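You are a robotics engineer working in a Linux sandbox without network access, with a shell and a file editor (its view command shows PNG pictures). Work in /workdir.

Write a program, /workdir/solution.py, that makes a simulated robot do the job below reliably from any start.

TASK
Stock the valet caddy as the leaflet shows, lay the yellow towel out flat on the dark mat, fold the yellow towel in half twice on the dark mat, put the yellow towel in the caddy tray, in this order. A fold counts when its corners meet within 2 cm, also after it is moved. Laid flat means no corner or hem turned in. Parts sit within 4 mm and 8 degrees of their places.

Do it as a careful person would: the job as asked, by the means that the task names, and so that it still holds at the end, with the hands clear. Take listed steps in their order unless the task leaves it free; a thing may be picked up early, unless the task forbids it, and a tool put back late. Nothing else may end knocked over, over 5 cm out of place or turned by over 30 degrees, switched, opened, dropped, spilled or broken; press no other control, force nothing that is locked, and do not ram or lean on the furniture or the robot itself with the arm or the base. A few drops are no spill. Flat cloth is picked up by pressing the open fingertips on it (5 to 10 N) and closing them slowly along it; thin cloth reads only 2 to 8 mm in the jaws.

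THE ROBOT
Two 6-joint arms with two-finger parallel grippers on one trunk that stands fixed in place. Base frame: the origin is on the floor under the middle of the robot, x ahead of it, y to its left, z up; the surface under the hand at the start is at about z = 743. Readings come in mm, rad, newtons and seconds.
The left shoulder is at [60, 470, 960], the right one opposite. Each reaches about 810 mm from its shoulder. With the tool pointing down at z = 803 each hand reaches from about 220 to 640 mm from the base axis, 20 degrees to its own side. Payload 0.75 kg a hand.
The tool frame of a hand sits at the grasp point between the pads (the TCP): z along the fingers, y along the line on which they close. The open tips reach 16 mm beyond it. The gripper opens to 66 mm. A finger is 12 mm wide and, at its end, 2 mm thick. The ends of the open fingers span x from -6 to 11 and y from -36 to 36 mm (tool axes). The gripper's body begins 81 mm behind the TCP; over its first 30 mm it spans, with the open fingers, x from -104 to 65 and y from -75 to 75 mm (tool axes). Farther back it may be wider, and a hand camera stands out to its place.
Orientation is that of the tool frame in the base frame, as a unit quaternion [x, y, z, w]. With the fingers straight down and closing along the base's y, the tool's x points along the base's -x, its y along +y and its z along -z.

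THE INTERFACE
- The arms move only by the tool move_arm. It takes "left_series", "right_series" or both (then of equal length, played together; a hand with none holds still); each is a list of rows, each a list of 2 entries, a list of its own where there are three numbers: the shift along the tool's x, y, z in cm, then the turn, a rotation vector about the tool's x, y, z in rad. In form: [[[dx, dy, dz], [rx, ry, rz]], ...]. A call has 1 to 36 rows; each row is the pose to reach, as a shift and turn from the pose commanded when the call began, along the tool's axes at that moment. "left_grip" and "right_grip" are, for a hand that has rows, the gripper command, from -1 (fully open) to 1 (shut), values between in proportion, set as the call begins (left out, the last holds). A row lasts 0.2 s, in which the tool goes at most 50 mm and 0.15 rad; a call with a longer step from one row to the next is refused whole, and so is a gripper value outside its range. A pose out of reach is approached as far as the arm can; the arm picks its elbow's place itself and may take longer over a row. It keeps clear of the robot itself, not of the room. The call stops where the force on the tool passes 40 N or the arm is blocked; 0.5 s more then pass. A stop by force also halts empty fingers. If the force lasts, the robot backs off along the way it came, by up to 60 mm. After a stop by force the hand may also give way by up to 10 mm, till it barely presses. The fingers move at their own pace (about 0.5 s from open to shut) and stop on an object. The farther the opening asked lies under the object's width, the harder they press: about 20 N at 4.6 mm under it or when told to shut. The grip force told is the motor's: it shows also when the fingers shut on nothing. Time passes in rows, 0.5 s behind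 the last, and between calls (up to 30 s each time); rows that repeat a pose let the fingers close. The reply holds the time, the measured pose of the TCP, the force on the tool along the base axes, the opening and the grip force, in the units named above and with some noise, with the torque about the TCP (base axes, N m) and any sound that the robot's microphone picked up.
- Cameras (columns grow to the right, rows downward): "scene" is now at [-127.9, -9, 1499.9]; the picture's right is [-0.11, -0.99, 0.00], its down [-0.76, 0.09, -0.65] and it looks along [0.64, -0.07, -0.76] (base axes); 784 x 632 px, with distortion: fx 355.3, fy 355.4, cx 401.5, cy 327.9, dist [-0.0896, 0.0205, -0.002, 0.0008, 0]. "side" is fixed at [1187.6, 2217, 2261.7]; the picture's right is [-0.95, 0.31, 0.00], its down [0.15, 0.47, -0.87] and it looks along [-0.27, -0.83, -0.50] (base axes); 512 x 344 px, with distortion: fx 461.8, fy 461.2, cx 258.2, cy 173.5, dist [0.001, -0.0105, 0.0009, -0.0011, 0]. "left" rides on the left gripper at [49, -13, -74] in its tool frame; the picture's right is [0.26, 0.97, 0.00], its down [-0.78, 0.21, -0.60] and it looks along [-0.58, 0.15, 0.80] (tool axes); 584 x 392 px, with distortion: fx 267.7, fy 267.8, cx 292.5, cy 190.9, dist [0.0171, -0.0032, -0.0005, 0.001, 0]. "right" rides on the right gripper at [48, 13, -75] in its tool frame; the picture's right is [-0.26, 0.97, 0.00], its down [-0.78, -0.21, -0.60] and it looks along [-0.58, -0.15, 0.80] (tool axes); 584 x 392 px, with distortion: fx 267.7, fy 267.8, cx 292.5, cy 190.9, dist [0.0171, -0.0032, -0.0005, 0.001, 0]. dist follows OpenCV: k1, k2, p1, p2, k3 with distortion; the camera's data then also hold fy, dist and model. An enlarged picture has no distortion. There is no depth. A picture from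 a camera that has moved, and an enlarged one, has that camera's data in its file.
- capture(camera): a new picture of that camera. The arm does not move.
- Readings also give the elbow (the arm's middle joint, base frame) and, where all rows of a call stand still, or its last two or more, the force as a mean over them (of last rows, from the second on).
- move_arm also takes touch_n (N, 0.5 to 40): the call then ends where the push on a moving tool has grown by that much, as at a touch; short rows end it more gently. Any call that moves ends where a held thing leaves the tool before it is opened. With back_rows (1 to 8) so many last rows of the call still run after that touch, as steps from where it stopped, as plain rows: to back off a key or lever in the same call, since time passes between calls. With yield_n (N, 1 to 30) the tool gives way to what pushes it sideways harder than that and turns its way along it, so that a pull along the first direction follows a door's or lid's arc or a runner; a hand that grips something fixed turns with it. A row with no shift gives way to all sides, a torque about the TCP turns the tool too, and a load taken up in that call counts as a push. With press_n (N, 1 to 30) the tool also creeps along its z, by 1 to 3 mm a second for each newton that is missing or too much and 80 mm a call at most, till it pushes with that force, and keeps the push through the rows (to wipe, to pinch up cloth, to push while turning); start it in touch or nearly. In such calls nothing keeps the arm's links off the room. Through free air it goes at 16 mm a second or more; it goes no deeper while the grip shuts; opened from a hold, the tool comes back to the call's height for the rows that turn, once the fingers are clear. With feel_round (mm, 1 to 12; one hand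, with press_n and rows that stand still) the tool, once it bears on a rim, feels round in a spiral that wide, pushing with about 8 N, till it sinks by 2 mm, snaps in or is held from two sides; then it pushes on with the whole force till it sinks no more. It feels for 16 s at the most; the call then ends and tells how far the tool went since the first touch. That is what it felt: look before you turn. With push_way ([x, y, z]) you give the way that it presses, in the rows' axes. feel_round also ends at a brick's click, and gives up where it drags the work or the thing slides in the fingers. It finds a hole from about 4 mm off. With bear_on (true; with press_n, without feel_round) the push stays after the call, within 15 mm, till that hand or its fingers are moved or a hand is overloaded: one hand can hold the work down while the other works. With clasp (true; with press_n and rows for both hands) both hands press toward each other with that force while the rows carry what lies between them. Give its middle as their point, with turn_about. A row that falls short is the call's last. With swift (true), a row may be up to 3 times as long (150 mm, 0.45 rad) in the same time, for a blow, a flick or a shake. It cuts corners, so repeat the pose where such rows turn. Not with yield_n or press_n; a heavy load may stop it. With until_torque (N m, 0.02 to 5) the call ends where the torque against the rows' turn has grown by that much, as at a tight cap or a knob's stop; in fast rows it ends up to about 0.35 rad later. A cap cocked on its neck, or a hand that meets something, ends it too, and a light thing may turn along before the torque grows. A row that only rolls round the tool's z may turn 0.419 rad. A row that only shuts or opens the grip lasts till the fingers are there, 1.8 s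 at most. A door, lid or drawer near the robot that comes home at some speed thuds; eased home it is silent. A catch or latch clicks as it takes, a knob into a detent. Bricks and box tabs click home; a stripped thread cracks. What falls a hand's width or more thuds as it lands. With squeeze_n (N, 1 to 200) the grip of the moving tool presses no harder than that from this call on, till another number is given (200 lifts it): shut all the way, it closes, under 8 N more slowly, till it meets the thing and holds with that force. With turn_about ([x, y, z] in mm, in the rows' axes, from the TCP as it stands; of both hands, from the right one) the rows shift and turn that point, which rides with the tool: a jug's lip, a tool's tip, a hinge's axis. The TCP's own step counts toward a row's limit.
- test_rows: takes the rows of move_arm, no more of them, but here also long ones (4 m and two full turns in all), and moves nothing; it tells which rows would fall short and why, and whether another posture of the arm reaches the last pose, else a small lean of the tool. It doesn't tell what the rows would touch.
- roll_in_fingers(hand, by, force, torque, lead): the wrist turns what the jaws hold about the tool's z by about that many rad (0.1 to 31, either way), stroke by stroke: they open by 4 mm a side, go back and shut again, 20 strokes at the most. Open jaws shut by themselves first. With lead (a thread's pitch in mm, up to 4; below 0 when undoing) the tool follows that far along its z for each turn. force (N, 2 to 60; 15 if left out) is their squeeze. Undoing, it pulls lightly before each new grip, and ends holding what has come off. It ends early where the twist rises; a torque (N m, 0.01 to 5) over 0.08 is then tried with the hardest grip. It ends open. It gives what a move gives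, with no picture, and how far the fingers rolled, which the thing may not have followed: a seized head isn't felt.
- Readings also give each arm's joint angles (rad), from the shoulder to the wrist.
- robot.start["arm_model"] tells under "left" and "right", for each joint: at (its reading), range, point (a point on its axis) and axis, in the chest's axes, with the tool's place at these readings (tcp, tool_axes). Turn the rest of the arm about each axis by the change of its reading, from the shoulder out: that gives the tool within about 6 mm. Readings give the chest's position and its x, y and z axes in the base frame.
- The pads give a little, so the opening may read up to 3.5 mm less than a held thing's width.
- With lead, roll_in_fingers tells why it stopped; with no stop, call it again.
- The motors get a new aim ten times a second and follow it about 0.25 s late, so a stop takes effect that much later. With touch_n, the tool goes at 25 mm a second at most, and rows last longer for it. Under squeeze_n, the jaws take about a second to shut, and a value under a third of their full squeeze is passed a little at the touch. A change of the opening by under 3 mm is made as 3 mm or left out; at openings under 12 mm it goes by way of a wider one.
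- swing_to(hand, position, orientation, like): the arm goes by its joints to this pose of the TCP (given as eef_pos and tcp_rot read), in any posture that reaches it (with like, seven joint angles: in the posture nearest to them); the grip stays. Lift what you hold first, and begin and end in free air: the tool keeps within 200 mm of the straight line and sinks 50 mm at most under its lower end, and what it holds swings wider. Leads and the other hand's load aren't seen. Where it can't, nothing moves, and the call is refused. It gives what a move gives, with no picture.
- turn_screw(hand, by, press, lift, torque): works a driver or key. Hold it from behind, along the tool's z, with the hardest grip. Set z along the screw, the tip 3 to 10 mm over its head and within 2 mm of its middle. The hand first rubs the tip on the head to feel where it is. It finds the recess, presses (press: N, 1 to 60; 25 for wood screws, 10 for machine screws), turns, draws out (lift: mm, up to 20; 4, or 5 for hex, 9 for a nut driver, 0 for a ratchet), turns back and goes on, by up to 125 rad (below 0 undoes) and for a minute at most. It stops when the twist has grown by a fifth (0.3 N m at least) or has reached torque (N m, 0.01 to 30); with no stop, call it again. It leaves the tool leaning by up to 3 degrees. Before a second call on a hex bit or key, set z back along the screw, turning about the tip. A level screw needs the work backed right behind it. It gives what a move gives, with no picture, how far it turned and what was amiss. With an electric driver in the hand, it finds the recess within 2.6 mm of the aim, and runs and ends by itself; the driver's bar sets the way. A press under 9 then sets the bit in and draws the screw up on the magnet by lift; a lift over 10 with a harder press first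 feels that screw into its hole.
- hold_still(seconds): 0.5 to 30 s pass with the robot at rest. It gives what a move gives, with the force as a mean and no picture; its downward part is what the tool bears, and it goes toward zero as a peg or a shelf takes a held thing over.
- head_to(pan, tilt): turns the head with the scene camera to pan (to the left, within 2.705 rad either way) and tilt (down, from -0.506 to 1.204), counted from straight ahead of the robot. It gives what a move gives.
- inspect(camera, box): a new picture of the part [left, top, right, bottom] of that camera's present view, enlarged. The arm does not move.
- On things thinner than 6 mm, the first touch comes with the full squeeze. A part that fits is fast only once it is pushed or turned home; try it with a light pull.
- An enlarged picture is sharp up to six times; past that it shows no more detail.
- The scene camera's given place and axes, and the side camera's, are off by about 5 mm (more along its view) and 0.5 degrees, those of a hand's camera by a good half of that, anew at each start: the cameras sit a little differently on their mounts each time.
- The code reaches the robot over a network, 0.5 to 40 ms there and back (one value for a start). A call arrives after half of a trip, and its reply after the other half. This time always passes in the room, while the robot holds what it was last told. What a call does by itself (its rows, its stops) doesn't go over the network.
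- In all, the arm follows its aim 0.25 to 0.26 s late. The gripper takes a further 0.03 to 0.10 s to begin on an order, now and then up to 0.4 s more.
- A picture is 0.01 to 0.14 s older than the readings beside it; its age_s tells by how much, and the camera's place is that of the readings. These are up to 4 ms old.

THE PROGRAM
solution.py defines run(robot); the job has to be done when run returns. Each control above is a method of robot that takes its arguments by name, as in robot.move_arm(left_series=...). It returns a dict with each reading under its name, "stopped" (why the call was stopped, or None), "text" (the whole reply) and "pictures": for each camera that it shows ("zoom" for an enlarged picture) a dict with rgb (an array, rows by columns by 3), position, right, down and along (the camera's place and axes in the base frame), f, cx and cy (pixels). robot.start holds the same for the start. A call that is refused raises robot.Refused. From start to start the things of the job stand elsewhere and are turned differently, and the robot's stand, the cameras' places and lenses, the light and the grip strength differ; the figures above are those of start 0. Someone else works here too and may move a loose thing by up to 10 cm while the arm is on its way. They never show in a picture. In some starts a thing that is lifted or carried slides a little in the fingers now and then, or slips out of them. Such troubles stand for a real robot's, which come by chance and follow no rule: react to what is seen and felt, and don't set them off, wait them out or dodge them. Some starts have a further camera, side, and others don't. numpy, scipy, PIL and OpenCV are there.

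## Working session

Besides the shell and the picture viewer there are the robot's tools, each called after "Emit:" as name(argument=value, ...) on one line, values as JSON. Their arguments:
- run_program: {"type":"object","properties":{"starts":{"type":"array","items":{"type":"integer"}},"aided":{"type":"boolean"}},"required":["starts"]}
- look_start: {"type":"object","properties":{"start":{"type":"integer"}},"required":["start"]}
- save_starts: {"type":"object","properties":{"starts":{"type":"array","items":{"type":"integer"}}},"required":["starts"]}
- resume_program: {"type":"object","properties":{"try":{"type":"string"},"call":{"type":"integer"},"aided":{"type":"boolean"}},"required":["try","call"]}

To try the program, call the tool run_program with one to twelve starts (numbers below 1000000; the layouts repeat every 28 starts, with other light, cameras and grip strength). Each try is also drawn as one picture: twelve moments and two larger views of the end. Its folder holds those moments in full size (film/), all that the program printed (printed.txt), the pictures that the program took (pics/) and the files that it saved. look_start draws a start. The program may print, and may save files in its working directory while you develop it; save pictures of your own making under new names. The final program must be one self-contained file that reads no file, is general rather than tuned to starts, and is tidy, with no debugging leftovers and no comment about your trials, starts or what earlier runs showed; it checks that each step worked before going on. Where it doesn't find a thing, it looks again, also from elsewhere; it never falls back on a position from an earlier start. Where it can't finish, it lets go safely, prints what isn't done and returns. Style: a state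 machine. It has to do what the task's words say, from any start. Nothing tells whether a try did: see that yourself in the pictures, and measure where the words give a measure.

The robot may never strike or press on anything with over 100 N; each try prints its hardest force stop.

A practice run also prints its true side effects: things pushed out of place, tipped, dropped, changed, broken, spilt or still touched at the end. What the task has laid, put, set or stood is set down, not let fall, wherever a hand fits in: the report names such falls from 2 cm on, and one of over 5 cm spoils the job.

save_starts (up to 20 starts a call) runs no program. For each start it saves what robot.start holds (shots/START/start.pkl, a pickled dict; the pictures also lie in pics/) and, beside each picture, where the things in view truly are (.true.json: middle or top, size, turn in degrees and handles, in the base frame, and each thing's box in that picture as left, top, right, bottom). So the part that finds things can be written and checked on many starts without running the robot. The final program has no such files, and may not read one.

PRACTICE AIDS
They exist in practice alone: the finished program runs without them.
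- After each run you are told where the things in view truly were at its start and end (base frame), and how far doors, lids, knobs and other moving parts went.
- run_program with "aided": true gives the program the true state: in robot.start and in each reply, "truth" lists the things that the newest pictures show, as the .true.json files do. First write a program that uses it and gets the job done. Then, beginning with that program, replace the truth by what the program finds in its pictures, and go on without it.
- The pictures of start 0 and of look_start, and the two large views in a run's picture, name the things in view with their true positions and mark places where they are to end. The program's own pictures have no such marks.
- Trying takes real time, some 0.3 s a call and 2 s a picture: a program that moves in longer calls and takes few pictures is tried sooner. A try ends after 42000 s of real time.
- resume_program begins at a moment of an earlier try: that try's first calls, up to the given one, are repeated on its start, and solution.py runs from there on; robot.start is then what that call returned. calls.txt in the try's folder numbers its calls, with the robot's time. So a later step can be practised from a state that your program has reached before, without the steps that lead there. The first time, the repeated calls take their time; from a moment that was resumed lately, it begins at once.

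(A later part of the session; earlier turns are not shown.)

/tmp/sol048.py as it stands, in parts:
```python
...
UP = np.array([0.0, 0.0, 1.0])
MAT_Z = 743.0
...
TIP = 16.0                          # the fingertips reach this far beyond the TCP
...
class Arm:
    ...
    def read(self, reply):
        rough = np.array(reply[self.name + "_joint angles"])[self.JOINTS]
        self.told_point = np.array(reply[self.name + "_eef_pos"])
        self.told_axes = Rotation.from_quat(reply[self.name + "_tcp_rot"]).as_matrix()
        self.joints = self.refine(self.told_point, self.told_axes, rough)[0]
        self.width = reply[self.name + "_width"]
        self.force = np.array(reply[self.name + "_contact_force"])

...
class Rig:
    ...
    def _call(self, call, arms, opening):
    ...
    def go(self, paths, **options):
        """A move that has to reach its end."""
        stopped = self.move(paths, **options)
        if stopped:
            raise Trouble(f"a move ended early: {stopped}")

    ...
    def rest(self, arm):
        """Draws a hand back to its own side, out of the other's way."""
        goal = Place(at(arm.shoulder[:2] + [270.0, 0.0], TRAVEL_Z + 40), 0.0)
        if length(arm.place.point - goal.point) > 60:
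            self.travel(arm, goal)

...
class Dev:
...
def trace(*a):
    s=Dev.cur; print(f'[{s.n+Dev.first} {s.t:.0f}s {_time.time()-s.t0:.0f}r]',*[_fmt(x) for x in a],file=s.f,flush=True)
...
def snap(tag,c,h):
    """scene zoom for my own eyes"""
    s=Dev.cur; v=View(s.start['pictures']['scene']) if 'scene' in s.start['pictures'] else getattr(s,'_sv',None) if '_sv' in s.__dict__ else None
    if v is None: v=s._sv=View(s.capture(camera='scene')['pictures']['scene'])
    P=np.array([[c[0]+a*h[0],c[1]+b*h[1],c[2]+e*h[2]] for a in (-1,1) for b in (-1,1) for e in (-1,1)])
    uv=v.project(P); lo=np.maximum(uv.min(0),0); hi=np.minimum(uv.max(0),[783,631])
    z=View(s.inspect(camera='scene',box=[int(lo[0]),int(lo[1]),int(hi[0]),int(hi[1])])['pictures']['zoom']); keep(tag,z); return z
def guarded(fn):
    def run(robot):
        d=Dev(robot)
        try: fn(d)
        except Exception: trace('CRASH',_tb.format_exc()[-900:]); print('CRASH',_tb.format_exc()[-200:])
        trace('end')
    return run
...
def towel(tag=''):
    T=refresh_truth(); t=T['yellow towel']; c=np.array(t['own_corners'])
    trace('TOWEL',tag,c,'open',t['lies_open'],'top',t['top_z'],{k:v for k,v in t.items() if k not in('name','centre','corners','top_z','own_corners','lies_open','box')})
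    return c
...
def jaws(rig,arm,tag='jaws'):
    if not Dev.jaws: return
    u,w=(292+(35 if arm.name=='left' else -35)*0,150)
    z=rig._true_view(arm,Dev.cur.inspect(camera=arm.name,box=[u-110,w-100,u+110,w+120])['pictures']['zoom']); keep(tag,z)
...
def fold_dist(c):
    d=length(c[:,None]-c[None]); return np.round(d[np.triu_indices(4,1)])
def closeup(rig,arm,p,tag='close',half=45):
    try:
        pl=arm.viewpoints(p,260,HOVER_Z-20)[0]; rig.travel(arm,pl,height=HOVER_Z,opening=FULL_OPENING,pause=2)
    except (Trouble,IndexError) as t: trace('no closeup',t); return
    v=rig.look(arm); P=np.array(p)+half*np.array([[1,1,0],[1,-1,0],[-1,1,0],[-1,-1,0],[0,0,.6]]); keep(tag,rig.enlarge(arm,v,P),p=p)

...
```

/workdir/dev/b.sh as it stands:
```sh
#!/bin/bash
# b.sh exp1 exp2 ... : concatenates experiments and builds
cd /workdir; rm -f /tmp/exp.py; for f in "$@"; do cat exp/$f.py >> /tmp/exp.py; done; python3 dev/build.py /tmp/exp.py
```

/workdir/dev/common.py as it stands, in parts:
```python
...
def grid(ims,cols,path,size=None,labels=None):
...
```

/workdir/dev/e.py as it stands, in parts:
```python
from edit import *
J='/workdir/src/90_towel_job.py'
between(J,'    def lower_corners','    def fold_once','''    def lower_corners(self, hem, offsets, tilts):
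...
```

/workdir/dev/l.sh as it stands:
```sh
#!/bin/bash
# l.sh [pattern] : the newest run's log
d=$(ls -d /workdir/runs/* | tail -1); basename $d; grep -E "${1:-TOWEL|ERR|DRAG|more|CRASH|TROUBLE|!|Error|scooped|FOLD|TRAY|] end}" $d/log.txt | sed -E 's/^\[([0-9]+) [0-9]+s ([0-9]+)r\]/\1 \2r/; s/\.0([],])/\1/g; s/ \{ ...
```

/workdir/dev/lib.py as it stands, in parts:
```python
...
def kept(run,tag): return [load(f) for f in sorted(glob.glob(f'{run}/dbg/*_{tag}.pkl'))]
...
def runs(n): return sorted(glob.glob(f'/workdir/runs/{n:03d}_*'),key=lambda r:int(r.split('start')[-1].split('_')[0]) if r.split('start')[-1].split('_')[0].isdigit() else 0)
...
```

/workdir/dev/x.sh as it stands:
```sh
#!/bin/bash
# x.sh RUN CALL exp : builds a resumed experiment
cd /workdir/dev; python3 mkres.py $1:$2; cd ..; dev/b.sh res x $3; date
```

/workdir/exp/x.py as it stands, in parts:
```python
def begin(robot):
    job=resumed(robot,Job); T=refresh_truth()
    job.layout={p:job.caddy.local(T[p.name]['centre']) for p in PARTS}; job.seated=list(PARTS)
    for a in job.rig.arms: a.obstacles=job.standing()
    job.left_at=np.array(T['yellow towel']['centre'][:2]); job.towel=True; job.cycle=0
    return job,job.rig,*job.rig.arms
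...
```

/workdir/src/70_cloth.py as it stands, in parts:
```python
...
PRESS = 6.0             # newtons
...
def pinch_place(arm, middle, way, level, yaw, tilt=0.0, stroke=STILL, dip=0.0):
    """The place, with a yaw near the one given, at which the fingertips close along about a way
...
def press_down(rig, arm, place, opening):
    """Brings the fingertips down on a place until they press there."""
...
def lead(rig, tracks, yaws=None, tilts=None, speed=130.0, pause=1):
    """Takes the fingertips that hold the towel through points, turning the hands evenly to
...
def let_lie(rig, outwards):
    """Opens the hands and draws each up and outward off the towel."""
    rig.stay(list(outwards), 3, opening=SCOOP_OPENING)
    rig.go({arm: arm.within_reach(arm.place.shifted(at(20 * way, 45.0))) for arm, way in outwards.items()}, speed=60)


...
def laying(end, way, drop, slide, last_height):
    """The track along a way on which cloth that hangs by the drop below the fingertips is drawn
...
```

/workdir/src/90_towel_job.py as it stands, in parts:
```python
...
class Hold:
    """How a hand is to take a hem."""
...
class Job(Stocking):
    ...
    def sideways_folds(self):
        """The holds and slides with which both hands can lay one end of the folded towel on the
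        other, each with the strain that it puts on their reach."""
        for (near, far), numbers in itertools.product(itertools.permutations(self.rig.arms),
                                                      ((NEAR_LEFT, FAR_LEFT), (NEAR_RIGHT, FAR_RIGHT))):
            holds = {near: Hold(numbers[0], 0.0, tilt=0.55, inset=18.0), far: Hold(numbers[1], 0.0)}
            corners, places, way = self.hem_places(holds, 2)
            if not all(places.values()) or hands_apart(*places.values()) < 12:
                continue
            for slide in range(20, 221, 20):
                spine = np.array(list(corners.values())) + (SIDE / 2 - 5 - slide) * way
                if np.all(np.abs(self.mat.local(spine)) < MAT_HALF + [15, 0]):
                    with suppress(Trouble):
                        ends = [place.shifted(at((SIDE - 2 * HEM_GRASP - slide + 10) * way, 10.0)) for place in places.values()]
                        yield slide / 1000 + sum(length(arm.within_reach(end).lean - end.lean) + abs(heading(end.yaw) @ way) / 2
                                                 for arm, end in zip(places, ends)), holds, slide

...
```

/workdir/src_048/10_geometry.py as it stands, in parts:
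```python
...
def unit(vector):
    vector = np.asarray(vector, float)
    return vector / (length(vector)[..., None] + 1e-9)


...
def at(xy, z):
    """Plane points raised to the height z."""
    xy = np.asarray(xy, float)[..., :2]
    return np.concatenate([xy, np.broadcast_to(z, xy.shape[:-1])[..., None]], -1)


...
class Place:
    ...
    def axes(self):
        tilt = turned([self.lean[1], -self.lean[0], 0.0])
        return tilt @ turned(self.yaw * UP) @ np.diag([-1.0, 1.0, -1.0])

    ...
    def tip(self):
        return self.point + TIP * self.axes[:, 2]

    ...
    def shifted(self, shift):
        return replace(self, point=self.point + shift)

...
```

```bash
cd /workdir; sed -n '/def find_towel/,/def corner_pinch/p;/def open_out/,/def fold(/p' src_047/90_towel_job.py; sed -n '/^def unpinch/,/^def let_lie/p' src_047/70_cloth.py; cat exp/x.py exp/x4.py exp/x6.py
```

```text
    def find_towel(self):
        """Looks at the towel and decides what it needs next."""
        for arm in self.rig.arms:
            arm.obstacles = self.standing()
        outline = self.seek_towel()
        towel('scan')  # dev
        if abs(outline.box()[0].yaw) > 0.5 or not outline.measures(WHOLE, 90, 25, 90):
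            return State.DRAW_OUT
        if self.on_mat(outline) and length(outline.middle - self.on_mat_near(EASY_REACH)) < 40:
            if self.spreads and not self.smoothed: return State.SMOOTH  # dev
            if outline.measures(WHOLE, 14, 10, 10) and (self.spreads >= 2 or VARIANT(self) % 2):
                return State.FOLD_ONCE
            if self.spreads >= 2 and outline.measures(WHOLE, 30, 15, 30): return State.FOLD_ONCE  # dev
        return State.SPREAD if self.spreads < 3 and self.best_hem() else State.DRAW_OUT

    def corner_pinch(self, arm, corner, inward, along, turn, laid_yaw):
    def open_out(self):
        """Lifts the towel by the two corners and lays it out where both hands reach its far hem."""
        rig, middle = self.rig, self.free_near(EASY_REACH)
        track = laying(middle - (SIDE / 2 - 54) * AHEAD, -AHEAD, SIDE - 60, 60.0, 22.0)
        top, width = track[0, 2], min(span(rig), SIDE - 2 * HEM_INSET - 20)
        way = unit((rig.left.place.tip - rig.right.place.tip)[:2])
        self.left_at, self.spreads, self.smoothed = middle, 0, False
        lead(rig, abreast(rig, [at(between_hands(rig) + 60 * AHEAD, top)], width, way))
        lead(rig, abreast(rig, [at(middle, top)], width), self.turns)
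        width = stretch(rig, SIDE - HEM_INSET)
        lead(rig, abreast(rig, track[:1], width), pause=4)
        towel('hang2')  # dev
        lead(rig, abreast(rig, track[1:], width), speed=110)
        towel('laid2'); trace('span', span(rig), width)  # dev
        unpinch(rig, {arm: -AHEAD + 0.2 * arm.side * LEFTWARD for arm in rig.arms})
        return State.FIND_TOWEL

    def scoop_places(self, holds, layers):
        """For each hand its corner and the place at which to scoop the hem up, and the way inward."""
        corners, inward = self.towel.hem(*(hold.corner for hold in holds.values()))
        plan = {}
        for (arm, hold), corner, other in zip(holds.items(), corners, corners[::-1]):
            held = corner + (FRINGE + HEM_GRASP) * inward + HEM_INSET * unit(other - corner)
            plan[arm] = corner, scoop_place(arm, held, inward, self.level_at(held), layers, hold.yaw, hold.tilt)
        return plan, inward

    def take_hem(self, holds, layers):
        """Scoops a hem up near its corners. Returns the way from it into the towel, and how far
        each hand holds it from its corner, along that way and to the left of it."""
        rig, offsets = self.rig, {}
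        for arm in rig.arms:
            rig.rest(arm)
        for arm, hold in holds.items():
            for deeper in (0.0, 0.5, 1.0):
                plan, inward = self.scoop_places(holds, layers + deeper)
                corner, place = plan[arm]
                offsets[arm] = Frame(corner, bearing(inward)).local(scoop(rig, arm, place, inward))
                if has_cloth(arm, layers if hold.corner in (NEAR_LEFT, NEAR_RIGHT) else 1):
                    break
                let_lie(rig, {arm: -inward})
            else:
                raise Trouble("the fingers did not catch the towel's hem")
        return inward, offsets

    def best_hem(self):
        """The holds for the near or the far hem, whichever lies better; None if neither will do."""
        options = []
        for numbers, side in (((NEAR_LEFT, NEAR_RIGHT), 1), ((FAR_LEFT, FAR_RIGHT), 3)):
            holds = {arm: Hold(number, -arm.side * math.pi / 2) for arm, number in zip(self.rig.arms, numbers)}
            flaw = self.towel.raggedness(numbers, SIDE / 2) + abs(self.towel.sides()[side] - WHOLE) / 2
            flaw += 10 * (side == 1 and self.spreads == 0)      # this one has just been pinched
            trace('hem', side, flaw)  # dev
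            with suppress(Trouble):
                if flaw < 35 and all(place for _, place in self.scoop_places(holds, 1)[0].values()):
                    options.append((flaw + 20 * (side == 3 and self.mat_is_far), holds))
        return min(options, key=lambda option: option[0])[1] if options else None

    def spread(self):
        """Lifts the towel by its better hem and lays it out flat on the mat."""
        rig = self.rig
        inward, _ = self.take_hem(self.best_hem(), 1)
        way = -np.sign(inward[0]) * AHEAD
        middle = (self.free_near if way[0] > 0 and self.mat_is_far else self.on_mat_near)(EASY_REACH)
        track = laying(middle + (SIDE / 2 - HEM_GRASP) * way, way, SIDE - HEM_GRASP, 50.0, 10.0)
        track[:, 0] = track[:, 0].clip(DECK_X + 35, 640)
        self.left_at, self.spreads, self.smoothed = middle, self.spreads + 1, False
        self.way = way  # dev
        hoist(rig, inward, at([EASY_REACH[0], middle[1]], track[0, 2]), wrap(bearing(-way) - bearing(inward)))
        width = stretch(rig, SIDE - HEM_INSET)
        lead(rig, abreast(rig, track[:1], width), pause=4)
        towel('hang3'); trace('span', span(rig), width); scene(self.mat, 'p_hang', 900., (200, 220, 150))  # dev
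        lead(rig, abreast(rig, track[1:], width), speed=110)
        towel('laid3'); trace('tips', *[arm.place.tip for arm in rig.arms], *[arm.place.lean for arm in rig.arms])  # dev
        let_lie(rig, {arm: way for arm in rig.arms})
        return State.FIND_TOWEL

    def smooth_corners(self, numbers, layers):
        """Strokes some of the corners of the towel's outline flat."""
        corners = self.towel.quad()
        for corner in corners[numbers]:
            outward = unit(np.sign(corner - corners.mean(0)))
            arm = self.rig.left if outward[1] > 0 else self.rig.right
            self.rig.rest(self.rig.other(arm))
            closeup(self.rig, arm, at(corner - 25 * outward, CLOTH_Z), 'rough')  # dev
            smooth(self.rig, arm, corner, outward, MAT_Z + layers * LAYER)
            closeup(self.rig, arm, at(corner - 25 * outward, CLOTH_Z), 'smooth')  # dev

    def smooth(self):
        self.smoothed = True
        self.smooth_corners([FAR_LEFT, FAR_RIGHT] if self.way[0] > 0 else [NEAR_LEFT, NEAR_RIGHT], 1)
        return State.FIND_TOWEL

    def fold(self, holds, layers, y):
def unpinch(rig, outwards):
    """Lands the pinches, which hang low over the bench, backward so that their flaps trail
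    outward; then opens the pressing fingers, which draws the pinched loops flat again."""
    paths = {}
    for arm, way in outwards.items():
        here = arm.place
        spot = here.tip[:2] - 12 * way
        place = pinch_place(arm, spot, across(heading(here.yaw)), CLOTH_Z + 6, here.yaw)
        paths[arm] = place if place and abs(place.yaw - here.yaw) < 1 else here.with_tip(at(spot, CLOTH_Z + 6))
    rig.go(paths, speed=50, pause=1)
    for arm in outwards:
        land(rig, arm)
    for opening, slide in ((0.0, 18), (16.0, 9), (32.0, 9), (PINCH_OPENING + 6, 9)):
        rig.press({arm: slide * way for arm, way in outwards.items()}, PRESS, rows=4, opening=opening)
        trace('  unpinch', *[arm.place.tip for arm in outwards])  # dev
    lift_off(rig, outwards)


def let_lie(rig, outwards):
def begin(robot):
    job=resumed(robot,Job); T=refresh_truth()
    job.layout={p:job.caddy.local(T[p.name]['centre']) for p in PARTS}; job.seated=list(PARTS)
    for a in job.rig.arms: a.obstacles=job.standing()
    job.left_at=np.array(T['yellow towel']['centre'][:2]); job.towel=True; job.cycle=0
    return job,job.rig,*job.rig.arms
def VARIANT(job): return 0
def corners_now(tag=''): return towel(tag)
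def peek(rig,arm,corner,outward,slant=0.6,tag='peer'):
    try:
        v=peer(rig,arm,corner[:2],outward,slant); refresh_truth(); keep(tag,v,p=corner[:2],outward=outward)
    except Trouble as t: trace('no peek',t)
def drag_spot(rig,arm,spot,shift,level,force=PRESS,way=None):
    way=unit(shift) if way is None else way
    place=pinch_place(arm,spot,way,level,arm.azimuth(spot),stroke=shift)
    press_down(rig,arm,place,0.0); a=arm.place.tip
    rig.press({arm:shift},force,rows=3+int(length(shift)/8)); trace('DRAG',spot,shift,'landed',a,'went',arm.place.tip-a)
    rest=shift-(arm.place.tip-a)[:2]
    if length(rest)>2: rig.press({arm:rest},force,rows=3); trace('   more',arm.place.tip-a)
    lift_off(rig,[arm])
def scoop2(rig,arm,held,inward,layers,yaw,grasp=HEM_GRASP,step=None,tilt=0.):
    step=1.65*layers-0.9 if step is None else step
    middle = held - (grasp + SCOOP_OPENING - HEM_GRASP) / 2 * inward
    place=pinch_place(arm, middle, inward, MAT_Z + layers * LAYER / 2, yaw, tilt, held - middle, dip=step / (grasp + 6))
    trace('place',place.yaw,place.lean)
    return scoop(rig,arm,place,inward,grasp)
def top_view(job,tag='end'):
    for a in job.rig.arms: job.rig.rest(a)
    c=towel(tag); trace('FOLD',fold_dist(c)); T=Dev.cur.T['yellow towel']; snap('p',at(np.array(T['centre']),750.),(120,120,20))
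def put_tips(rig,goals,tries=2,speed=30,**kw):
    for _ in range(tries):
        rig.go({a:a.place.with_tip(g) for a,g in goals.items()},speed=speed,pause=2,**kw)
    trace('ERR tips',*[a.place.tip-g for a,g in goals.items()])
def release_pat(rig,ways,see=lambda t:None):
    arms=list(ways); base={a:a.place.tip for a in arms}
    rig.stay(arms,2,opening=16.); see('opened')
    put_tips(rig,{a:base[a]+at(8*ways[a],12.) for a in arms},1,opening=44.)
    put_tips(rig,{a:base[a]+at(31*ways[a],10.) for a in arms},1); see('over')
    put_tips(rig,{a:base[a]+at(38*ways[a],-2.) for a in arms},1)
    for a in arms: land(rig,a)
    see('patted')
    lift_off(rig,arms)
def take2(job,grasp,inset):
    rig,off=job.rig,{}
    corners,inward=job.towel.hem(NEAR_LEFT,NEAR_RIGHT)
    for arm in rig.arms: rig.rest(arm)
    for arm,corner,other in zip(rig.arms,corners,corners[::-1]):
        held=corner+(FRINGE+grasp)*inward+inset*unit(other-corner)
        off[arm]=Frame(corner,bearing(inward)).local(scoop2(rig,arm,held,inward,1,arm.side*math.pi/2,grasp,step=0.95))
    return inward,off
def fold1(job,G,inset,height,see=lambda t:None,xf=470.,extra=0.):
    rig=job.rig; L,R=rig.arms
    inward,off=take2(job,G,inset); towel('held')
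    F=Frame(between_hands(rig),bearing(inward)); side=across(inward); width=span(rig)-3
    end=F.world([(xf-26-F.origin[0])/inward[0],0]); k=(157-G)/131
    P=lambda d,h: at(end-d*inward,MAT_Z+h)
    lead(rig,abreast(rig,[at(F.origin+10*inward,MAT_Z+70*k),P(207,135*k)],width,side),speed=90,pause=2); see('pulled')
    lead(rig,abreast(rig,[P(130,130*k),P(130-55*k,105*k),P(130-90*k,75*k)],width,side),speed=90,pause=3)
    goals={}
    for a in rig.arms:
        guess=end+26*inward+a.side*160*side; v=rig.look(a)
        c=Outline([v],guess,200).corner_near(guess,[-inward,-a.side*side]); trace('ERR corner',a.name,guess,c,off[a])
        goals[a]=at(c+(extra-off[a][0])*inward+off[a][1]*side,MAT_Z+height)
    ex=length(goals[L]-goals[R])-width; goals={a:g-at(ex/2*a.side*side,0.) for a,g in goals.items()}
    lead(rig,{a:[g+at(-12*inward,28.),g+4*UP] for a,g in goals.items()},speed=70,pause=2)
    put_tips(rig,goals); see('placed')
    return inward
def fold2(job,arm,inset,ylim,see=lambda t:None,extra=0.,height=14.,tilt=0.,G=26.):
    rig=job.rig; rig.rest(rig.other(arm))
    (A,o),inward=job.towel.hem(FAR_LEFT,NEAR_LEFT); side=across(inward)
    held=scoop2(rig,arm,A+(FRINGE+G)*inward-inset*side,inward,2,0.,G,tilt=tilt); off=Frame(A,bearing(inward)).local(held); see('held')
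    end=held+(SIDE-52)*inward
    if end[1]<ylim: end=end+(ylim-end[1])/inward[1]*inward
    P=lambda d,h: at(end-d*inward,MAT_Z+h); T={arm:tilt}
    lead(rig,{arm:[at(held+10*inward,MAT_Z+70),P(200,135)]},tilts=T,speed=90,pause=2); see('pulled')
    lead(rig,{arm:[P(130,130),P(75,105),P(40,75)]},tilts=T,speed=90,pause=3); see('look')
    guess=end+26*inward+inset*side; v=rig.look(arm); keep('p',v)
    c=Outline([v],guess,200).corner_near(guess,[-inward,-side]); trace('ERR corner',guess,c,off)
    g=at(c+(extra-off[0])*inward+off[1]*side,MAT_Z+height)
    lead(rig,{arm:[g+at(-12*inward,28.),g+4*UP]},tilts=T,speed=70,pause=2)
    put_tips(rig,{arm:g}); see('placed'); jaws(rig,arm)
    return inward,c
def main(robot):
    job,rig,L,R=begin(robot)
    job.seek_towel(); job.fold_again(); rig.rest(L)
    q=job.towel.quad(); c=q[job.stack]; peek(rig,R,c,unit(c-q.mean(0)),0.5)
    top_view(job)
run=guarded(main)
def main(robot):
    job,rig,L,R=begin(robot); job.seek_towel(); c=towel('begin'); job.stack=length(job.towel.quad()-c.mean(0)[:2]).argmin()
    job.locate_caddy=lambda:None; job.edges=[(NEAR_LEFT,NEAR_RIGHT)]
    job.stow(); job.check_tray()
run=guarded(main)
```

```bash
cd /workdir; cat dev/edit.py; python3 - <<'E'
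import sys; sys.path.insert(0,'dev')
p='src/90_towel_job.py'; s=open(p).read()
s=s.replace("holds = {near: Hold(numbers[0], 0.0, tilt=0.55, inset=18.0), far: Hold(numbers[1], 0.0)}","holds = {near: Hold(numbers[0], 0.0, tilt=0.6, inset=20.0), far: Hold(numbers[1], 0.0, inset=42.0)}")
open(p,'w').write(s)
E
cat > dev/t.py <<'E'
exec(open('dry2.py').read().split('if __name__')[0]) if False else None
E
sed -n 1,40p dev/dry2.py; cat dev/vq.py
```

```text
def sub(path,*pairs):
    s=open(path).read()
    for a,b in pairs:
        assert s.count(a)==1,(path,a,s.count(a))
        s=s.replace(a,b)
    open(path,'w').write(s)
def between(path,first,last,text):
    s=open(path).read(); a=s.index(first); b=s.index(last,a) if last else len(s)
    open(path,'w').write(s[:a]+text+s[b:])
"""dry2.py [-v] [-f] layouts.. : kinematic dry run of the towel states (-f: from the flat towel on)"""
from mock import *
import lib,traceback
g=vars(lib); nop=lambda *a,**k:None
g.update(towel=lambda *a:np.zeros((4,3)),scene=nop,jaws=nop,snap=nop,closeup=nop,fold_dist=lambda *a:np.zeros(6),refresh_truth=nop,trace=lambda *a:print(*a) if '-v' in sys.argv else None,has_cloth=lambda *a:True)
IS_FLAT,HEMS=Outline.is_flat,Outline.hems
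def rect(c,w,h,a=0.): return Frame(np.array(c,float),a).world(np.array([[1,1],[-1,1],[-1,-1],[1,-1]])*[w/2,h/2])
def dry(n):
    var=int(os.environ.get('VAR',4*(n%3))); g['VARIANT']=lambda j:var; off=np.array(eval(os.environ.get('OFF','0,0')),float)
    job=make(n); rig=job.rig; L,R=rig.arms; job.locate_caddy=lambda *a:rig.rest(R)
    mp=job.lower_corners
    def meet(hem,*a):
        rig.polys=[rect(hem+[80,0]+off,160,span(rig)+52)]
        return mp(hem,*a)
    job.lower_corners=meet
    want=eval(os.environ.get('HEM','None')); done=[want is None]
    Outline.is_flat=lambda o:done[0] and IS_FLAT(o)
    Outline.hems=lambda o:[(f+(0 if done[0] else 6.5*(i@want<0.7)),c,i) for f,c,i in HEMS(o)]
    st=State.FIND_TOWEL; c=job.mat.world([110,370]); rig.polys=[c+np.array([[-160,0],[-60,-100],[80,-70],[80,70],[-60,100]])]; seq=[]
    spot=job.on_mat_near(EASY_REACH)
    if '-f' in sys.argv: rig.polys=[rect(spot+off,320,320)]; job.left_at=spot; job.towel=1; job.spreads=2; job.smoothed=True
    try:
        while st is not State.DONE and len(seq)<24:
            rig.state=st.name; rig.taut=268
            if st is State.DOUBLE: h=L.place.tip[:2]; rig.polys=[h+np.array([[0,0],[-90,-290],[0,-380],[90,-290]])]; rig.taut=330
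            if st is State.TAKE_SECOND: h=L.place.tip[:2]; rig.polys=[h+np.array([[0,0],[-215,-215],[0,-430]])]
            if st is State.OPEN_OUT: rig.polys=[rect(job.free_near(OPENING_SPOT)+off,320,320)]
            if st is State.SPREAD: h=job.best_hem(); seq.append(str(np.round(h[1]))); done[0]=True; rig.polys=[rect((job.free_near(OPENING_SPOT) if h[2][0]>0 and job.mat_is_far else spot)+off,320,320)]; job.best_hem=(lambda h=h,f=job.best_hem:(setattr(job,"best_hem",f),h)[1])
            if st is State.CHECK_TRAY: rig.polys=[rect(job.caddy.world(TRAY_MIDDLE),160,160,job.caddy.yaw)]
            seq.append(st.name); st=getattr(job,st.name.lower())()
        print(n,LAYOUTS[n][0],var,'ok',[s for s in seq if '[' in s],round(rig.maxlean,2))
    except Exception as e:
        tb=traceback.extract_tb(sys.exc_info()[2]); print(n,LAYOUTS[n][0],var,seq[-1],repr(e)[:150],[(f.name,f.lineno) for f in tb[1:5]])
    for k,v in rig.worst.items():
        if v[0]<{'floor':12,'hands':6,'deck':5,'parts':15}[k[0]]: print('    ',k,v)
    sys.stdout.flush(); return job
if __name__=='__main__':
    for n in [int(a) for a in sys.argv[1:] if a.isdigit()]: dry(n)
"""vq.py run [tags] : kept pictures and a crop of the last scan"""
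from lib import *
r=runs(int(sys.argv[1]))[0]; tags=(sys.argv[2] if len(sys.argv)>2 else 'jaws,lower,peer').split(',')
k=kept(r,'scan')[-1]; v=k['obj'][-1]; c=np.array(kept(r,'scan')[-1]['around']); uv=v.project(at(c,750.)).astype(int)
ks=sorted([k for t in tags for k in kept(r,t)],key=lambda k:k['n'])
ims=[k['obj'].rgb for k in ks]+[v.rgb[max(uv[1]-90,0):uv[1]+90,max(uv[0]-130,0):uv[0]+130]]
grid(ims,min(4,(len(ims)+1)//2),'/workdir/view/a.png',size=(390,262))
```

```bash
cd /workdir; dev/x.sh 057_start25 735 x4
```

```text
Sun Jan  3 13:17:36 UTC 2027
```

Emit:
resume_program(try="057_start25", call=735, aided=true)

```text
start 25: the program ran to its end; ended at 1222 s after 24 calls; force stops 0; side effects: valet towel is still touched; picture: runs/069_start25/film.png
truly, at the start (base frame, mm): valet caddy middle [513.0, -365.0, 760.0], turned -12.0 degrees; glass cleaner bottle middle [269.0, 479.0, 800.0], turned -76.0 degrees; wax bottle middle [342.0, 296.0, 800.0], turned -97.0 degrees; wheel cleaner bottle middle [330.0, 376.0, 800.0], turned -14.0 degrees; touch-up paint stick middle [415.0, 500.0, 782.0], turned -47.0 degrees; lacquer stick middle [256.0, 340.0, 782.0], turned -54.0 degrees; door seal stick middle [331.0, 453.0, 782.0], turned 34.0 degrees; lock oil stick middle [273.0, 421.0, 782.0], turned -161.0 degrees; yellow towel middle [552.0, 447.0, 755.0], its own corners [[557.0, 467.0, 741.0], [617.0, 397.0, 741.0], [540.0, 395.0, 753.0], [470.0, 579.0, 741.0]], 29% lying open; dark mat top [435.0, 40.0, 743.0], turned -90.0 degrees; caddy tray top [501.0, -423.0, 744.0], turned -12.0 degrees
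truly, at the end (base frame, mm): valet caddy middle [513.0, -365.0, 760.0], turned -12.0 degrees; glass cleaner bottle middle [471.0, -227.0, 808.0], turned -130.0 degrees; wax bottle middle [539.0, -241.0, 808.0], turned 67.0 degrees; wheel cleaner bottle middle [606.0, -255.0, 808.0], turned -84.0 degrees; touch-up paint stick middle [452.0, -284.0, 790.0], turned -146.0 degrees; lacquer stick middle [502.0, -293.0, 790.0], turned 38.0 degrees; door seal stick middle [552.0, -303.0, 790.0], turned -10.0 degrees; lock oil stick middle [602.0, -313.0, 790.0], turned 176.0 degrees; yellow towel middle [384.0, 48.0, 746.0], its own corners [[461.0, 202.0, 746.0], [451.0, -108.0, 749.0], [450.0, -114.0, 757.0], [457.0, 203.0, 757.0]], 48% lying open; dark mat top [435.0, 40.0, 743.0], turned -90.0 degrees; caddy tray top [501.0, -423.0, 744.0], turned -12.0 degrees
CRASH ne 424, in move
    self._keep_apart(ways)
    ~~~~~~~~~~~~~~~~^^^^^^
  File "solution.py", line 418, in _keep_apart
    raise Trouble("the hands would meet")
<run_path>.Trouble: the hands would meet
```

```bash
cd /workdir; dev/l.sh 'TOWEL|ERR|CRASH|FOLD|TRAY|VARI|Trouble'
```

```text
069_start25
748 25r VARIANT fold2 0.42 [[left,2],[right,3]] 200
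759 71r CRASH                     ~~~~~^^^^^^^^^^^^^^^^^^^^^^^^^
    raise Trouble("the hands would meet")
<run_path>.Trouble: the hands would meet
```

```bash
cd /workdir; for r in 060 061 062 063 064 065 066 067 068; do d=$(ls -d runs/${r}_*); echo $d; grep -E 'TOWEL|ERR (held|lower)' $d/log.txt | sed -E 's/^\[([0-9]+) [0-9]+s ([0-9]+)r\]/\1/; s/\.0([],])/\1/g; s/ \{\}$//; s/TOWEL //' | cut -c1-130; done; cat exp/x5.py
```

```text
runs/060_start25
769 held [[461,202,745],[448,-80,761],[448,-79,760],[460,198,758]] open 0.46 top 771.00
772 hangf [[475,-69,759],[487,-67,1062],[488,-70,1060],[497,-73,778]] open 0.07 top 1078.00
777 pulled [[468,-46,744],[227,-62,888],[227,-66,885],[458,-61,755]] open 0.38 top 897.00
780 ERR lower right [462,-72.8] [468.1,-62]
784 placed [[468,-46,744],[440,-52,765],[441,-55,763],[458,-63,754]] open 0.23 top 779.00
796 rough [[468,-46,744],[465,-58,750],[476,-63,757],[458,-65,748]] open 0.27 top 769.00
820 fold2 [[468,-46,744],[470,-61,748],[484,-63,754],[458,-66,746]] open 0.27 top 769.00
821 fold2 [[468,-46,744],[470,-61,748],[484,-63,754],[458,-66,746]] open 0.27 top 769.00
823 end [[468,-46,744],[470,-61,748],[484,-63,754],[458,-66,746]] open 0.27 top 769.00
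runs/061_start25
767 held [[460,202,746],[440,-75,764],[448,-76,760],[456,201,757]] open 0.46 top 773.00
767 ERR held [23.8,-27.3] [30.6,18.9] 170 [2.90,3.40]
769 pulled [[477,53,745],[446,-155,923],[454,-156,920],[473,52,757]] open 0.34 top 930.00
runs/062_start25
770 held [[460,202,746],[448,-76,763],[456,-82,759],[456,202,757]] open 0.46 top 771.00
770 ERR held [22.8,-22.7] [29.8,20.1] 200 [9.20,2.70]
772 pulled [[481,22,745],[449,-186,927],[458,-192,924],[478,19,757]] open 0.34 top 932.00
776 ERR lower right [459.9,14.4] None
runs/063_start25
768 held [[461,202,746],[450,-79,761],[450,-80,763],[459,201,758]] open 0.45 top 772.00
768 ERR held [26.1,-23.3] [28.6,20.1] 200 [10.50,3.20]
770 pulled [[485,19,744],[455,-187,926],[455,-188,928],[485,15,757]] open 0.34 top 937.00
774 ERR lower right [453.7,14] [490.2,21.4]
778 placed [[485,13,744],[482,-22,761],[481,-23,763],[491,7,748]] open 0.23 top 772.00
789 rough [[486,13,744],[479,-54,763],[490,-42,778],[489,7,753]] open 0.23 top 782.00
790 fold2 [[486,13,744],[479,-54,763],[490,-42,778],[489,7,753]] open 0.23 top 782.00
791 fold2 [[486,13,744],[479,-54,763],[490,-42,778],[489,7,753]] open 0.23 top 782.00
runs/064_start25
runs/065_start25
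770 held [[461,202,746],[443,-79,753],[452,-81,761],[459,201,758]] open 0.46 top 771.00
770 ERR held [24.1,-26.8] [29.6,20.8] 200 [2.60,3.20]
772 pulled [[476,17,744],[447,-186,918],[455,-187,926],[474,16,757]] open 0.34 top 935.00
776 ERR lower right [455.8,14.3] [478.8,24.4] 0.00 30
780 placed [[476,17,746],[462,-19,753],[470,-21,762],[476,14,756]] open 0.25 top 777.00
791 rough [[476,17,744],[461,-22,766],[480,13,762],[479,16,749]] open 0.26 top 771.00
792 fold2 [[476,17,744],[461,-22,766],[480,13,762],[479,16,749]] open 0.26 top 771.00
793 fold2 [[476,17,744],[461,-22,766],[480,13,762],[479,16,749]] open 0.26 top 771.00
runs/066_start25
812 smoothed [[476,17,744],[472,12,764],[489,25,755],[481,18,745]] open 0.27 top 764.00
831 smoothed [[476,17,744],[469,23,762],[488,28,754],[480,18,745]] open 0.27 top 762.00
runs/067_start25
845 begin [[476,17,744],[469,23,762],[488,28,754],[480,18,745]] open 0.27 top 762.00
855 held3 [[476,15,745],[459,16,778],[482,15,765],[472,0,760]] open 0.26 top 778.00
857 hang4 [[397,19,861],[358,29,1041],[401,29,1046],[400,8,1043]] open 0.11 top 1051.00
864 in [[490,-364,745],[554,-364,764],[573,-363,745],[571,-383,745]] open 0.20 top 785.00
874 tray [[490,-364,746],[549,-363,762],[572,-362,745],[567,-381,745]] open 0.21 top 782.00
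runs/068_start25
845 begin [[476,17,744],[469,23,762],[488,28,754],[480,18,745]] open 0.27 top 762.00
856 held3 [[476,17,744],[474,23,761],[491,30,752],[482,18,745]] open 0.24 top 782.00
858 hang4 [[403,19,892],[453,32,928],[432,35,892],[422,32,898]] open 0.10 top 1057.00
865 in [[583,-395,745],[577,-377,768],[602,-375,745],[593,-389,749]] open 0.24 top 786.00
875 tray [[583,-395,745],[582,-377,765],[606,-374,745],[593,-389,748]] open 0.26 top 778.00
def main(robot):
    job,rig,L,R=begin(robot); rig.rest(L)
    c=np.array([480.,18]); out=unit(np.array([1.,1]))
    peek(rig,R,c,out,0.3)
    for i in range(2):
        smooth(rig,R,c,out,MAT_Z+4*LAYER); trace('FOLD',fold_dist(towel('smoothed'))); peek(rig,R,c,out,0.3)
    rig.rest(R)
run=guarded(main)
```

```bash
cd /workdir/dev; cat > t.py <<'E'
from lib import *
ims=[]
for n in (63,64,65,66,67):
    for r in runs(n):
        ks=sorted([k for t in ('jaws','peer') for k in kept(r,t)],key=lambda k:k['n'])
        print(n,[k['n'] for k in ks]); ims+=[k['obj'].rgb for k in ks]
grid(ims,4,'/workdir/view/a.png',size=(390,262))
E
python3 t.py
```

```text
63 [23, 32, 44, 45]
64 []
65 [24, 34, 46, 47]
66 [7, 26, 45]
67 [17, 28]
```

View /workdir/view/a.png

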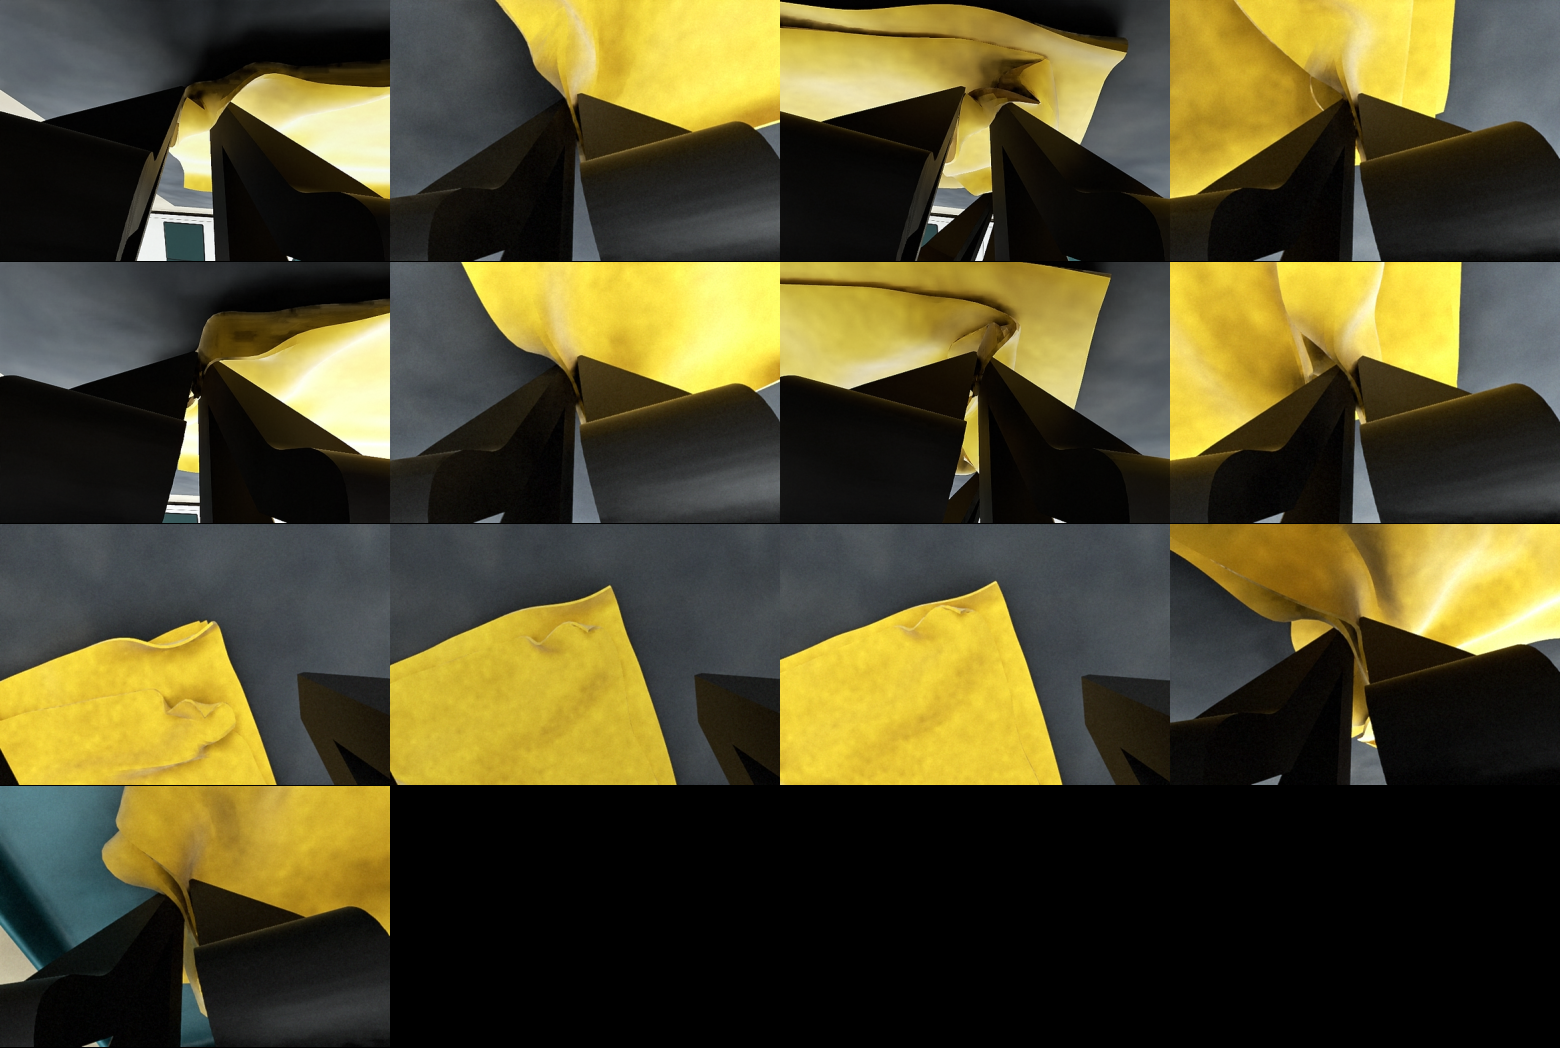

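```bash
cd /workdir; sed -n '/^class Place/,/^class View/p' src/10_geometry.py | head -70; cat >> exp/x.py <<'E'
def press_turn(rig,arm,shift,lean,rows,opening,force=PRESS,**kw):
    step=at(shift,0.)@arm.told_axes/10; turn=np.array([lean[1],-lean[0],0.])@arm.told_axes
    sh=[min(1.,r/(rows-1)) for r in range(1,rows+1)]
    call={'press_n':force,arm.name+'_series':[[(s*step).tolist(),(s*turn).tolist()] for s in sh],'push_way':(-UP@arm.told_axes).tolist(),'turn_about':[0,0,TIP],**kw}
    return rig._call(call,[arm],opening)
def tips(arm,inward):
    y=arm.place.axes[:,1]; y=y*np.sign(y[:2]@inward); return arm.place.tip-arm.width/2*y, arm.place.tip+arm.width/2*y
def scoop3(rig,arm,held,inward,thick,yaw,widths,most=0.5,tilt=0.,squeeze=16):
    dips=[min(math.asin(min(thick/(w+2),1)),most) for w in widths]; half=[w/2*math.cos(d) for w,d in zip(widths,dips)]
    place=pinch_place(arm,held-half[0]*inward,inward,MAT_Z+thick/2,yaw,tilt,half[0]*inward,dip=dips[0]); trace('ERR place',place.yaw,place.lean)
    press_down(rig,arm,place,widths[0]); trace('ERR tips',*tips(arm,inward),arm.width)
    for k in range(1,len(widths)):
        press_turn(rig,arm,1.1*(half[k-1]-half[k])*inward,(dips[k]-dips[k-1])*inward,4,widths[k],squeeze_n=squeeze)
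        trace('ERR tips',*tips(arm,inward),arm.width,arm.place.lean); jaws(rig,arm)
    rig.go({arm:arm.place.shifted(10*UP)},speed=50)
    return arm.place.tip[:2]
E
cat > exp/x7.py <<'E'
def main(robot):
    job,rig,L,R=begin(robot); rig.rest(R); towel('begin'); inward=np.array([0.,-1])
    held=scoop3(rig,L,np.array([440.,-14]),inward,8.,0.,[56,40,30,21,0]); towel('held')
    lead(rig,{L:[at(held+15*inward,MAT_Z+60)]},speed=60); towel('up'); jaws(rig,L)
    lead(rig,{L:[at(held+[-30,-10],MAT_Z+230)]},speed=90,pause=2); trace('FOLD',fold_dist(towel('hung'))); snap('p',L.place.tip-70*UP,(90,110,90))
    way=unit(np.array([0.3,1])); lead(rig,{L:laying(np.array([440.,120]),way,135,25.,14.)},speed=70); towel('laid'); jaws(rig,L)
    let_lie(rig,{L:-inward}); c=towel('end'); trace('FOLD',fold_dist(c)); closeup(rig,L,at(np.array(Dev.cur.T['yellow towel']['centre']),750.),'p',100); rig.rest(L)
run=guarded(main)
E
dev/x.sh 066_start25 837 x7
```

```text
class Place:
    """A tool pose: the TCP, the heading the hand camera looks in when the fingers point
    down, and the lean of the fingers from the vertical (direction times angle)."""
    point: np.ndarray
    yaw: float
    lean: np.ndarray = field(default_factory=lambda: np.zeros(2))

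    @property
    def axes(self):
        tilt = turned([self.lean[1], -self.lean[0], 0.0])
        return tilt @ turned(self.yaw * UP) @ np.diag([-1.0, 1.0, -1.0])

    @property
    def tip(self):
        return self.point + TIP * self.axes[:, 2]

    def world(self, local):
        return self.point + np.asarray(local, float) @ self.axes.T

    def local(self, world):
        return (np.asarray(world, float) - self.point) @ self.axes

    def shifted(self, shift):
        return replace(self, point=self.point + shift)

    def at_height(self, z):
        return replace(self, point=at(self.point, z))

    def with_tip(self, tip):
        return self.shifted(tip - self.tip)

    def toward(self, other, share):
        return Place(self.point + share * (other.point - self.point),
                     self.yaw + share * (other.yaw - self.yaw),
                     self.lean + share * (other.lean - self.lean))


class View:
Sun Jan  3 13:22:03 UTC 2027
```

Emit:
resume_program(try="066_start25", call=837, aided=true)

```text
start 25: the program ran to its end; ended at 1378 s after 37 calls; force stops 0; side effects: none; picture: runs/070_start25/film.png
truly, at the start (base frame, mm): valet caddy middle [513.0, -365.0, 760.0], turned -12.0 degrees; glass cleaner bottle middle [269.0, 479.0, 800.0], turned -76.0 degrees; wax bottle middle [342.0, 296.0, 800.0], turned -97.0 degrees; wheel cleaner bottle middle [330.0, 376.0, 800.0], turned -14.0 degrees; touch-up paint stick middle [415.0, 500.0, 782.0], turned -47.0 degrees; lacquer stick middle [256.0, 340.0, 782.0], turned -54.0 degrees; door seal stick middle [331.0, 453.0, 782.0], turned 34.0 degrees; lock oil stick middle [273.0, 421.0, 782.0], turned -161.0 degrees; yellow towel middle [552.0, 447.0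, 755.0], its own corners [[557.0, 467.0, 741.0], [617.0, 397.0, 741.0], [540.0, 395.0, 753.0], [470.0, 579.0, 741.0]], 29% lying open; dark mat top [435.0, 40.0, 743.0], turned -90.0 degrees; caddy tray top [501.0, -423.0, 744.0], turned -12.0 degrees
truly, at the end (base frame, mm): valet caddy middle [513.0, -365.0, 760.0], turned -12.0 degrees; glass cleaner bottle middle [471.0, -227.0, 808.0], turned -130.0 degrees; wax bottle middle [539.0, -241.0, 808.0], turned 67.0 degrees; wheel cleaner bottle middle [606.0, -255.0, 808.0], turned -84.0 degrees; touch-up paint stick middle [452.0, -284.0, 790.0], turned -146.0 degrees; lacquer stick middle [502.0, -293.0, 790.0], turned 38.0 degrees; door seal stick middle [552.0, -303.0, 790.0], turned -10.0 degrees; lock oil stick middle [602.0, -313.0, 790.0], turned 176.0 degrees; yellow towel middle [405.0, 60.0, 756.0], its own corners [[448.0, 41.0, 744.0], [473.0, 140.0, 772.0], [480.0, 154.0, 747.0], [472.0, 139.0, 745.0]], 25% lying open; dark mat top [435.0, 40.0, 743.0], turned -90.0 degrees; caddy tray top [501.0, -423.0, 744.0], turned -12.0 degrees
```

```bash
cd /workdir; dev/l.sh 'TOWEL|ERR|CRASH|FOLD|TRAY|VARI|Trouble'; cat > dev/vk.py <<'E'
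"""vk.py [tags] [cols] : the newest run's kept pictures"""
from lib import *
import glob
r=sorted(glob.glob('/workdir/runs/*'))[-1]; r=runs(int(os.path.basename(r)[:3]))[0]
tags=(sys.argv[1] if len(sys.argv)>1 else 'jaws,p,peer').split(',')
ks=sorted([k for t in tags for k in kept(r,t)],key=lambda k:k['n'])
grid([k['obj'].rgb for k in ks],int(sys.argv[2]) if len(sys.argv)>2 else min(4,len(ks)),'/workdir/view/a.png',size=(330,222))
E
cd dev; python3 vk.py
```

```text
070_start25
841 3r TOWEL begin [[476,17,744],[469,23,762],[488,28,754],[480,18,745]] open 0.27 top 762.00
841 3r ERR place 0.00 [0.15,-0.14]
847 14r ERR tips [439.8,42.2,745.7] [439.3,-13.2,753.7] 55.90
848 19r ERR tips [441.4,28.3,745.8] [441.2,-9.1,752.8] 38.10 [0.15,-0.18]
850 27r ERR tips [446.1,15.2,746.2] [446.1,-13.1,753.5] 29.20 [0.17,-0.25]
852 34r ERR tips [447,7.9,746.2] [447.1,-11.1,753.1] 20.20 [0.18,-0.34]
854 41r ERR tips [453.1,-13.6,748.2] [453.1,-17.4,750.3] 4.40 [0.21,-0.49]
857 49r TOWEL held [[473,11,752],[469,-1,796],[483,7,771],[475,-2,769]] open 0.24 top 798.00
859 62r TOWEL up [[474,12,752],[473,-26,829],[488,-12,804],[479,-19,801]] open 0.22 top 829.00
862 80r TOWEL hung [[467,22,759],[436,-17,1002],[452,-5,976],[442,-10,974]] open 0.11 top 1002.00
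862 80r FOLD [248,219,219,33,29,11]
866 107r TOWEL laid [[448,42,744],[471,117,781],[480,139,759],[472,132,753]] open 0.23 top 788.00
870 133r TOWEL end [[448,41,744],[473,140,772],[480,154,747],[472,139,745]] open 0.25 top 785.00
870 133r FOLD [106,117,101,29,27,17]
```

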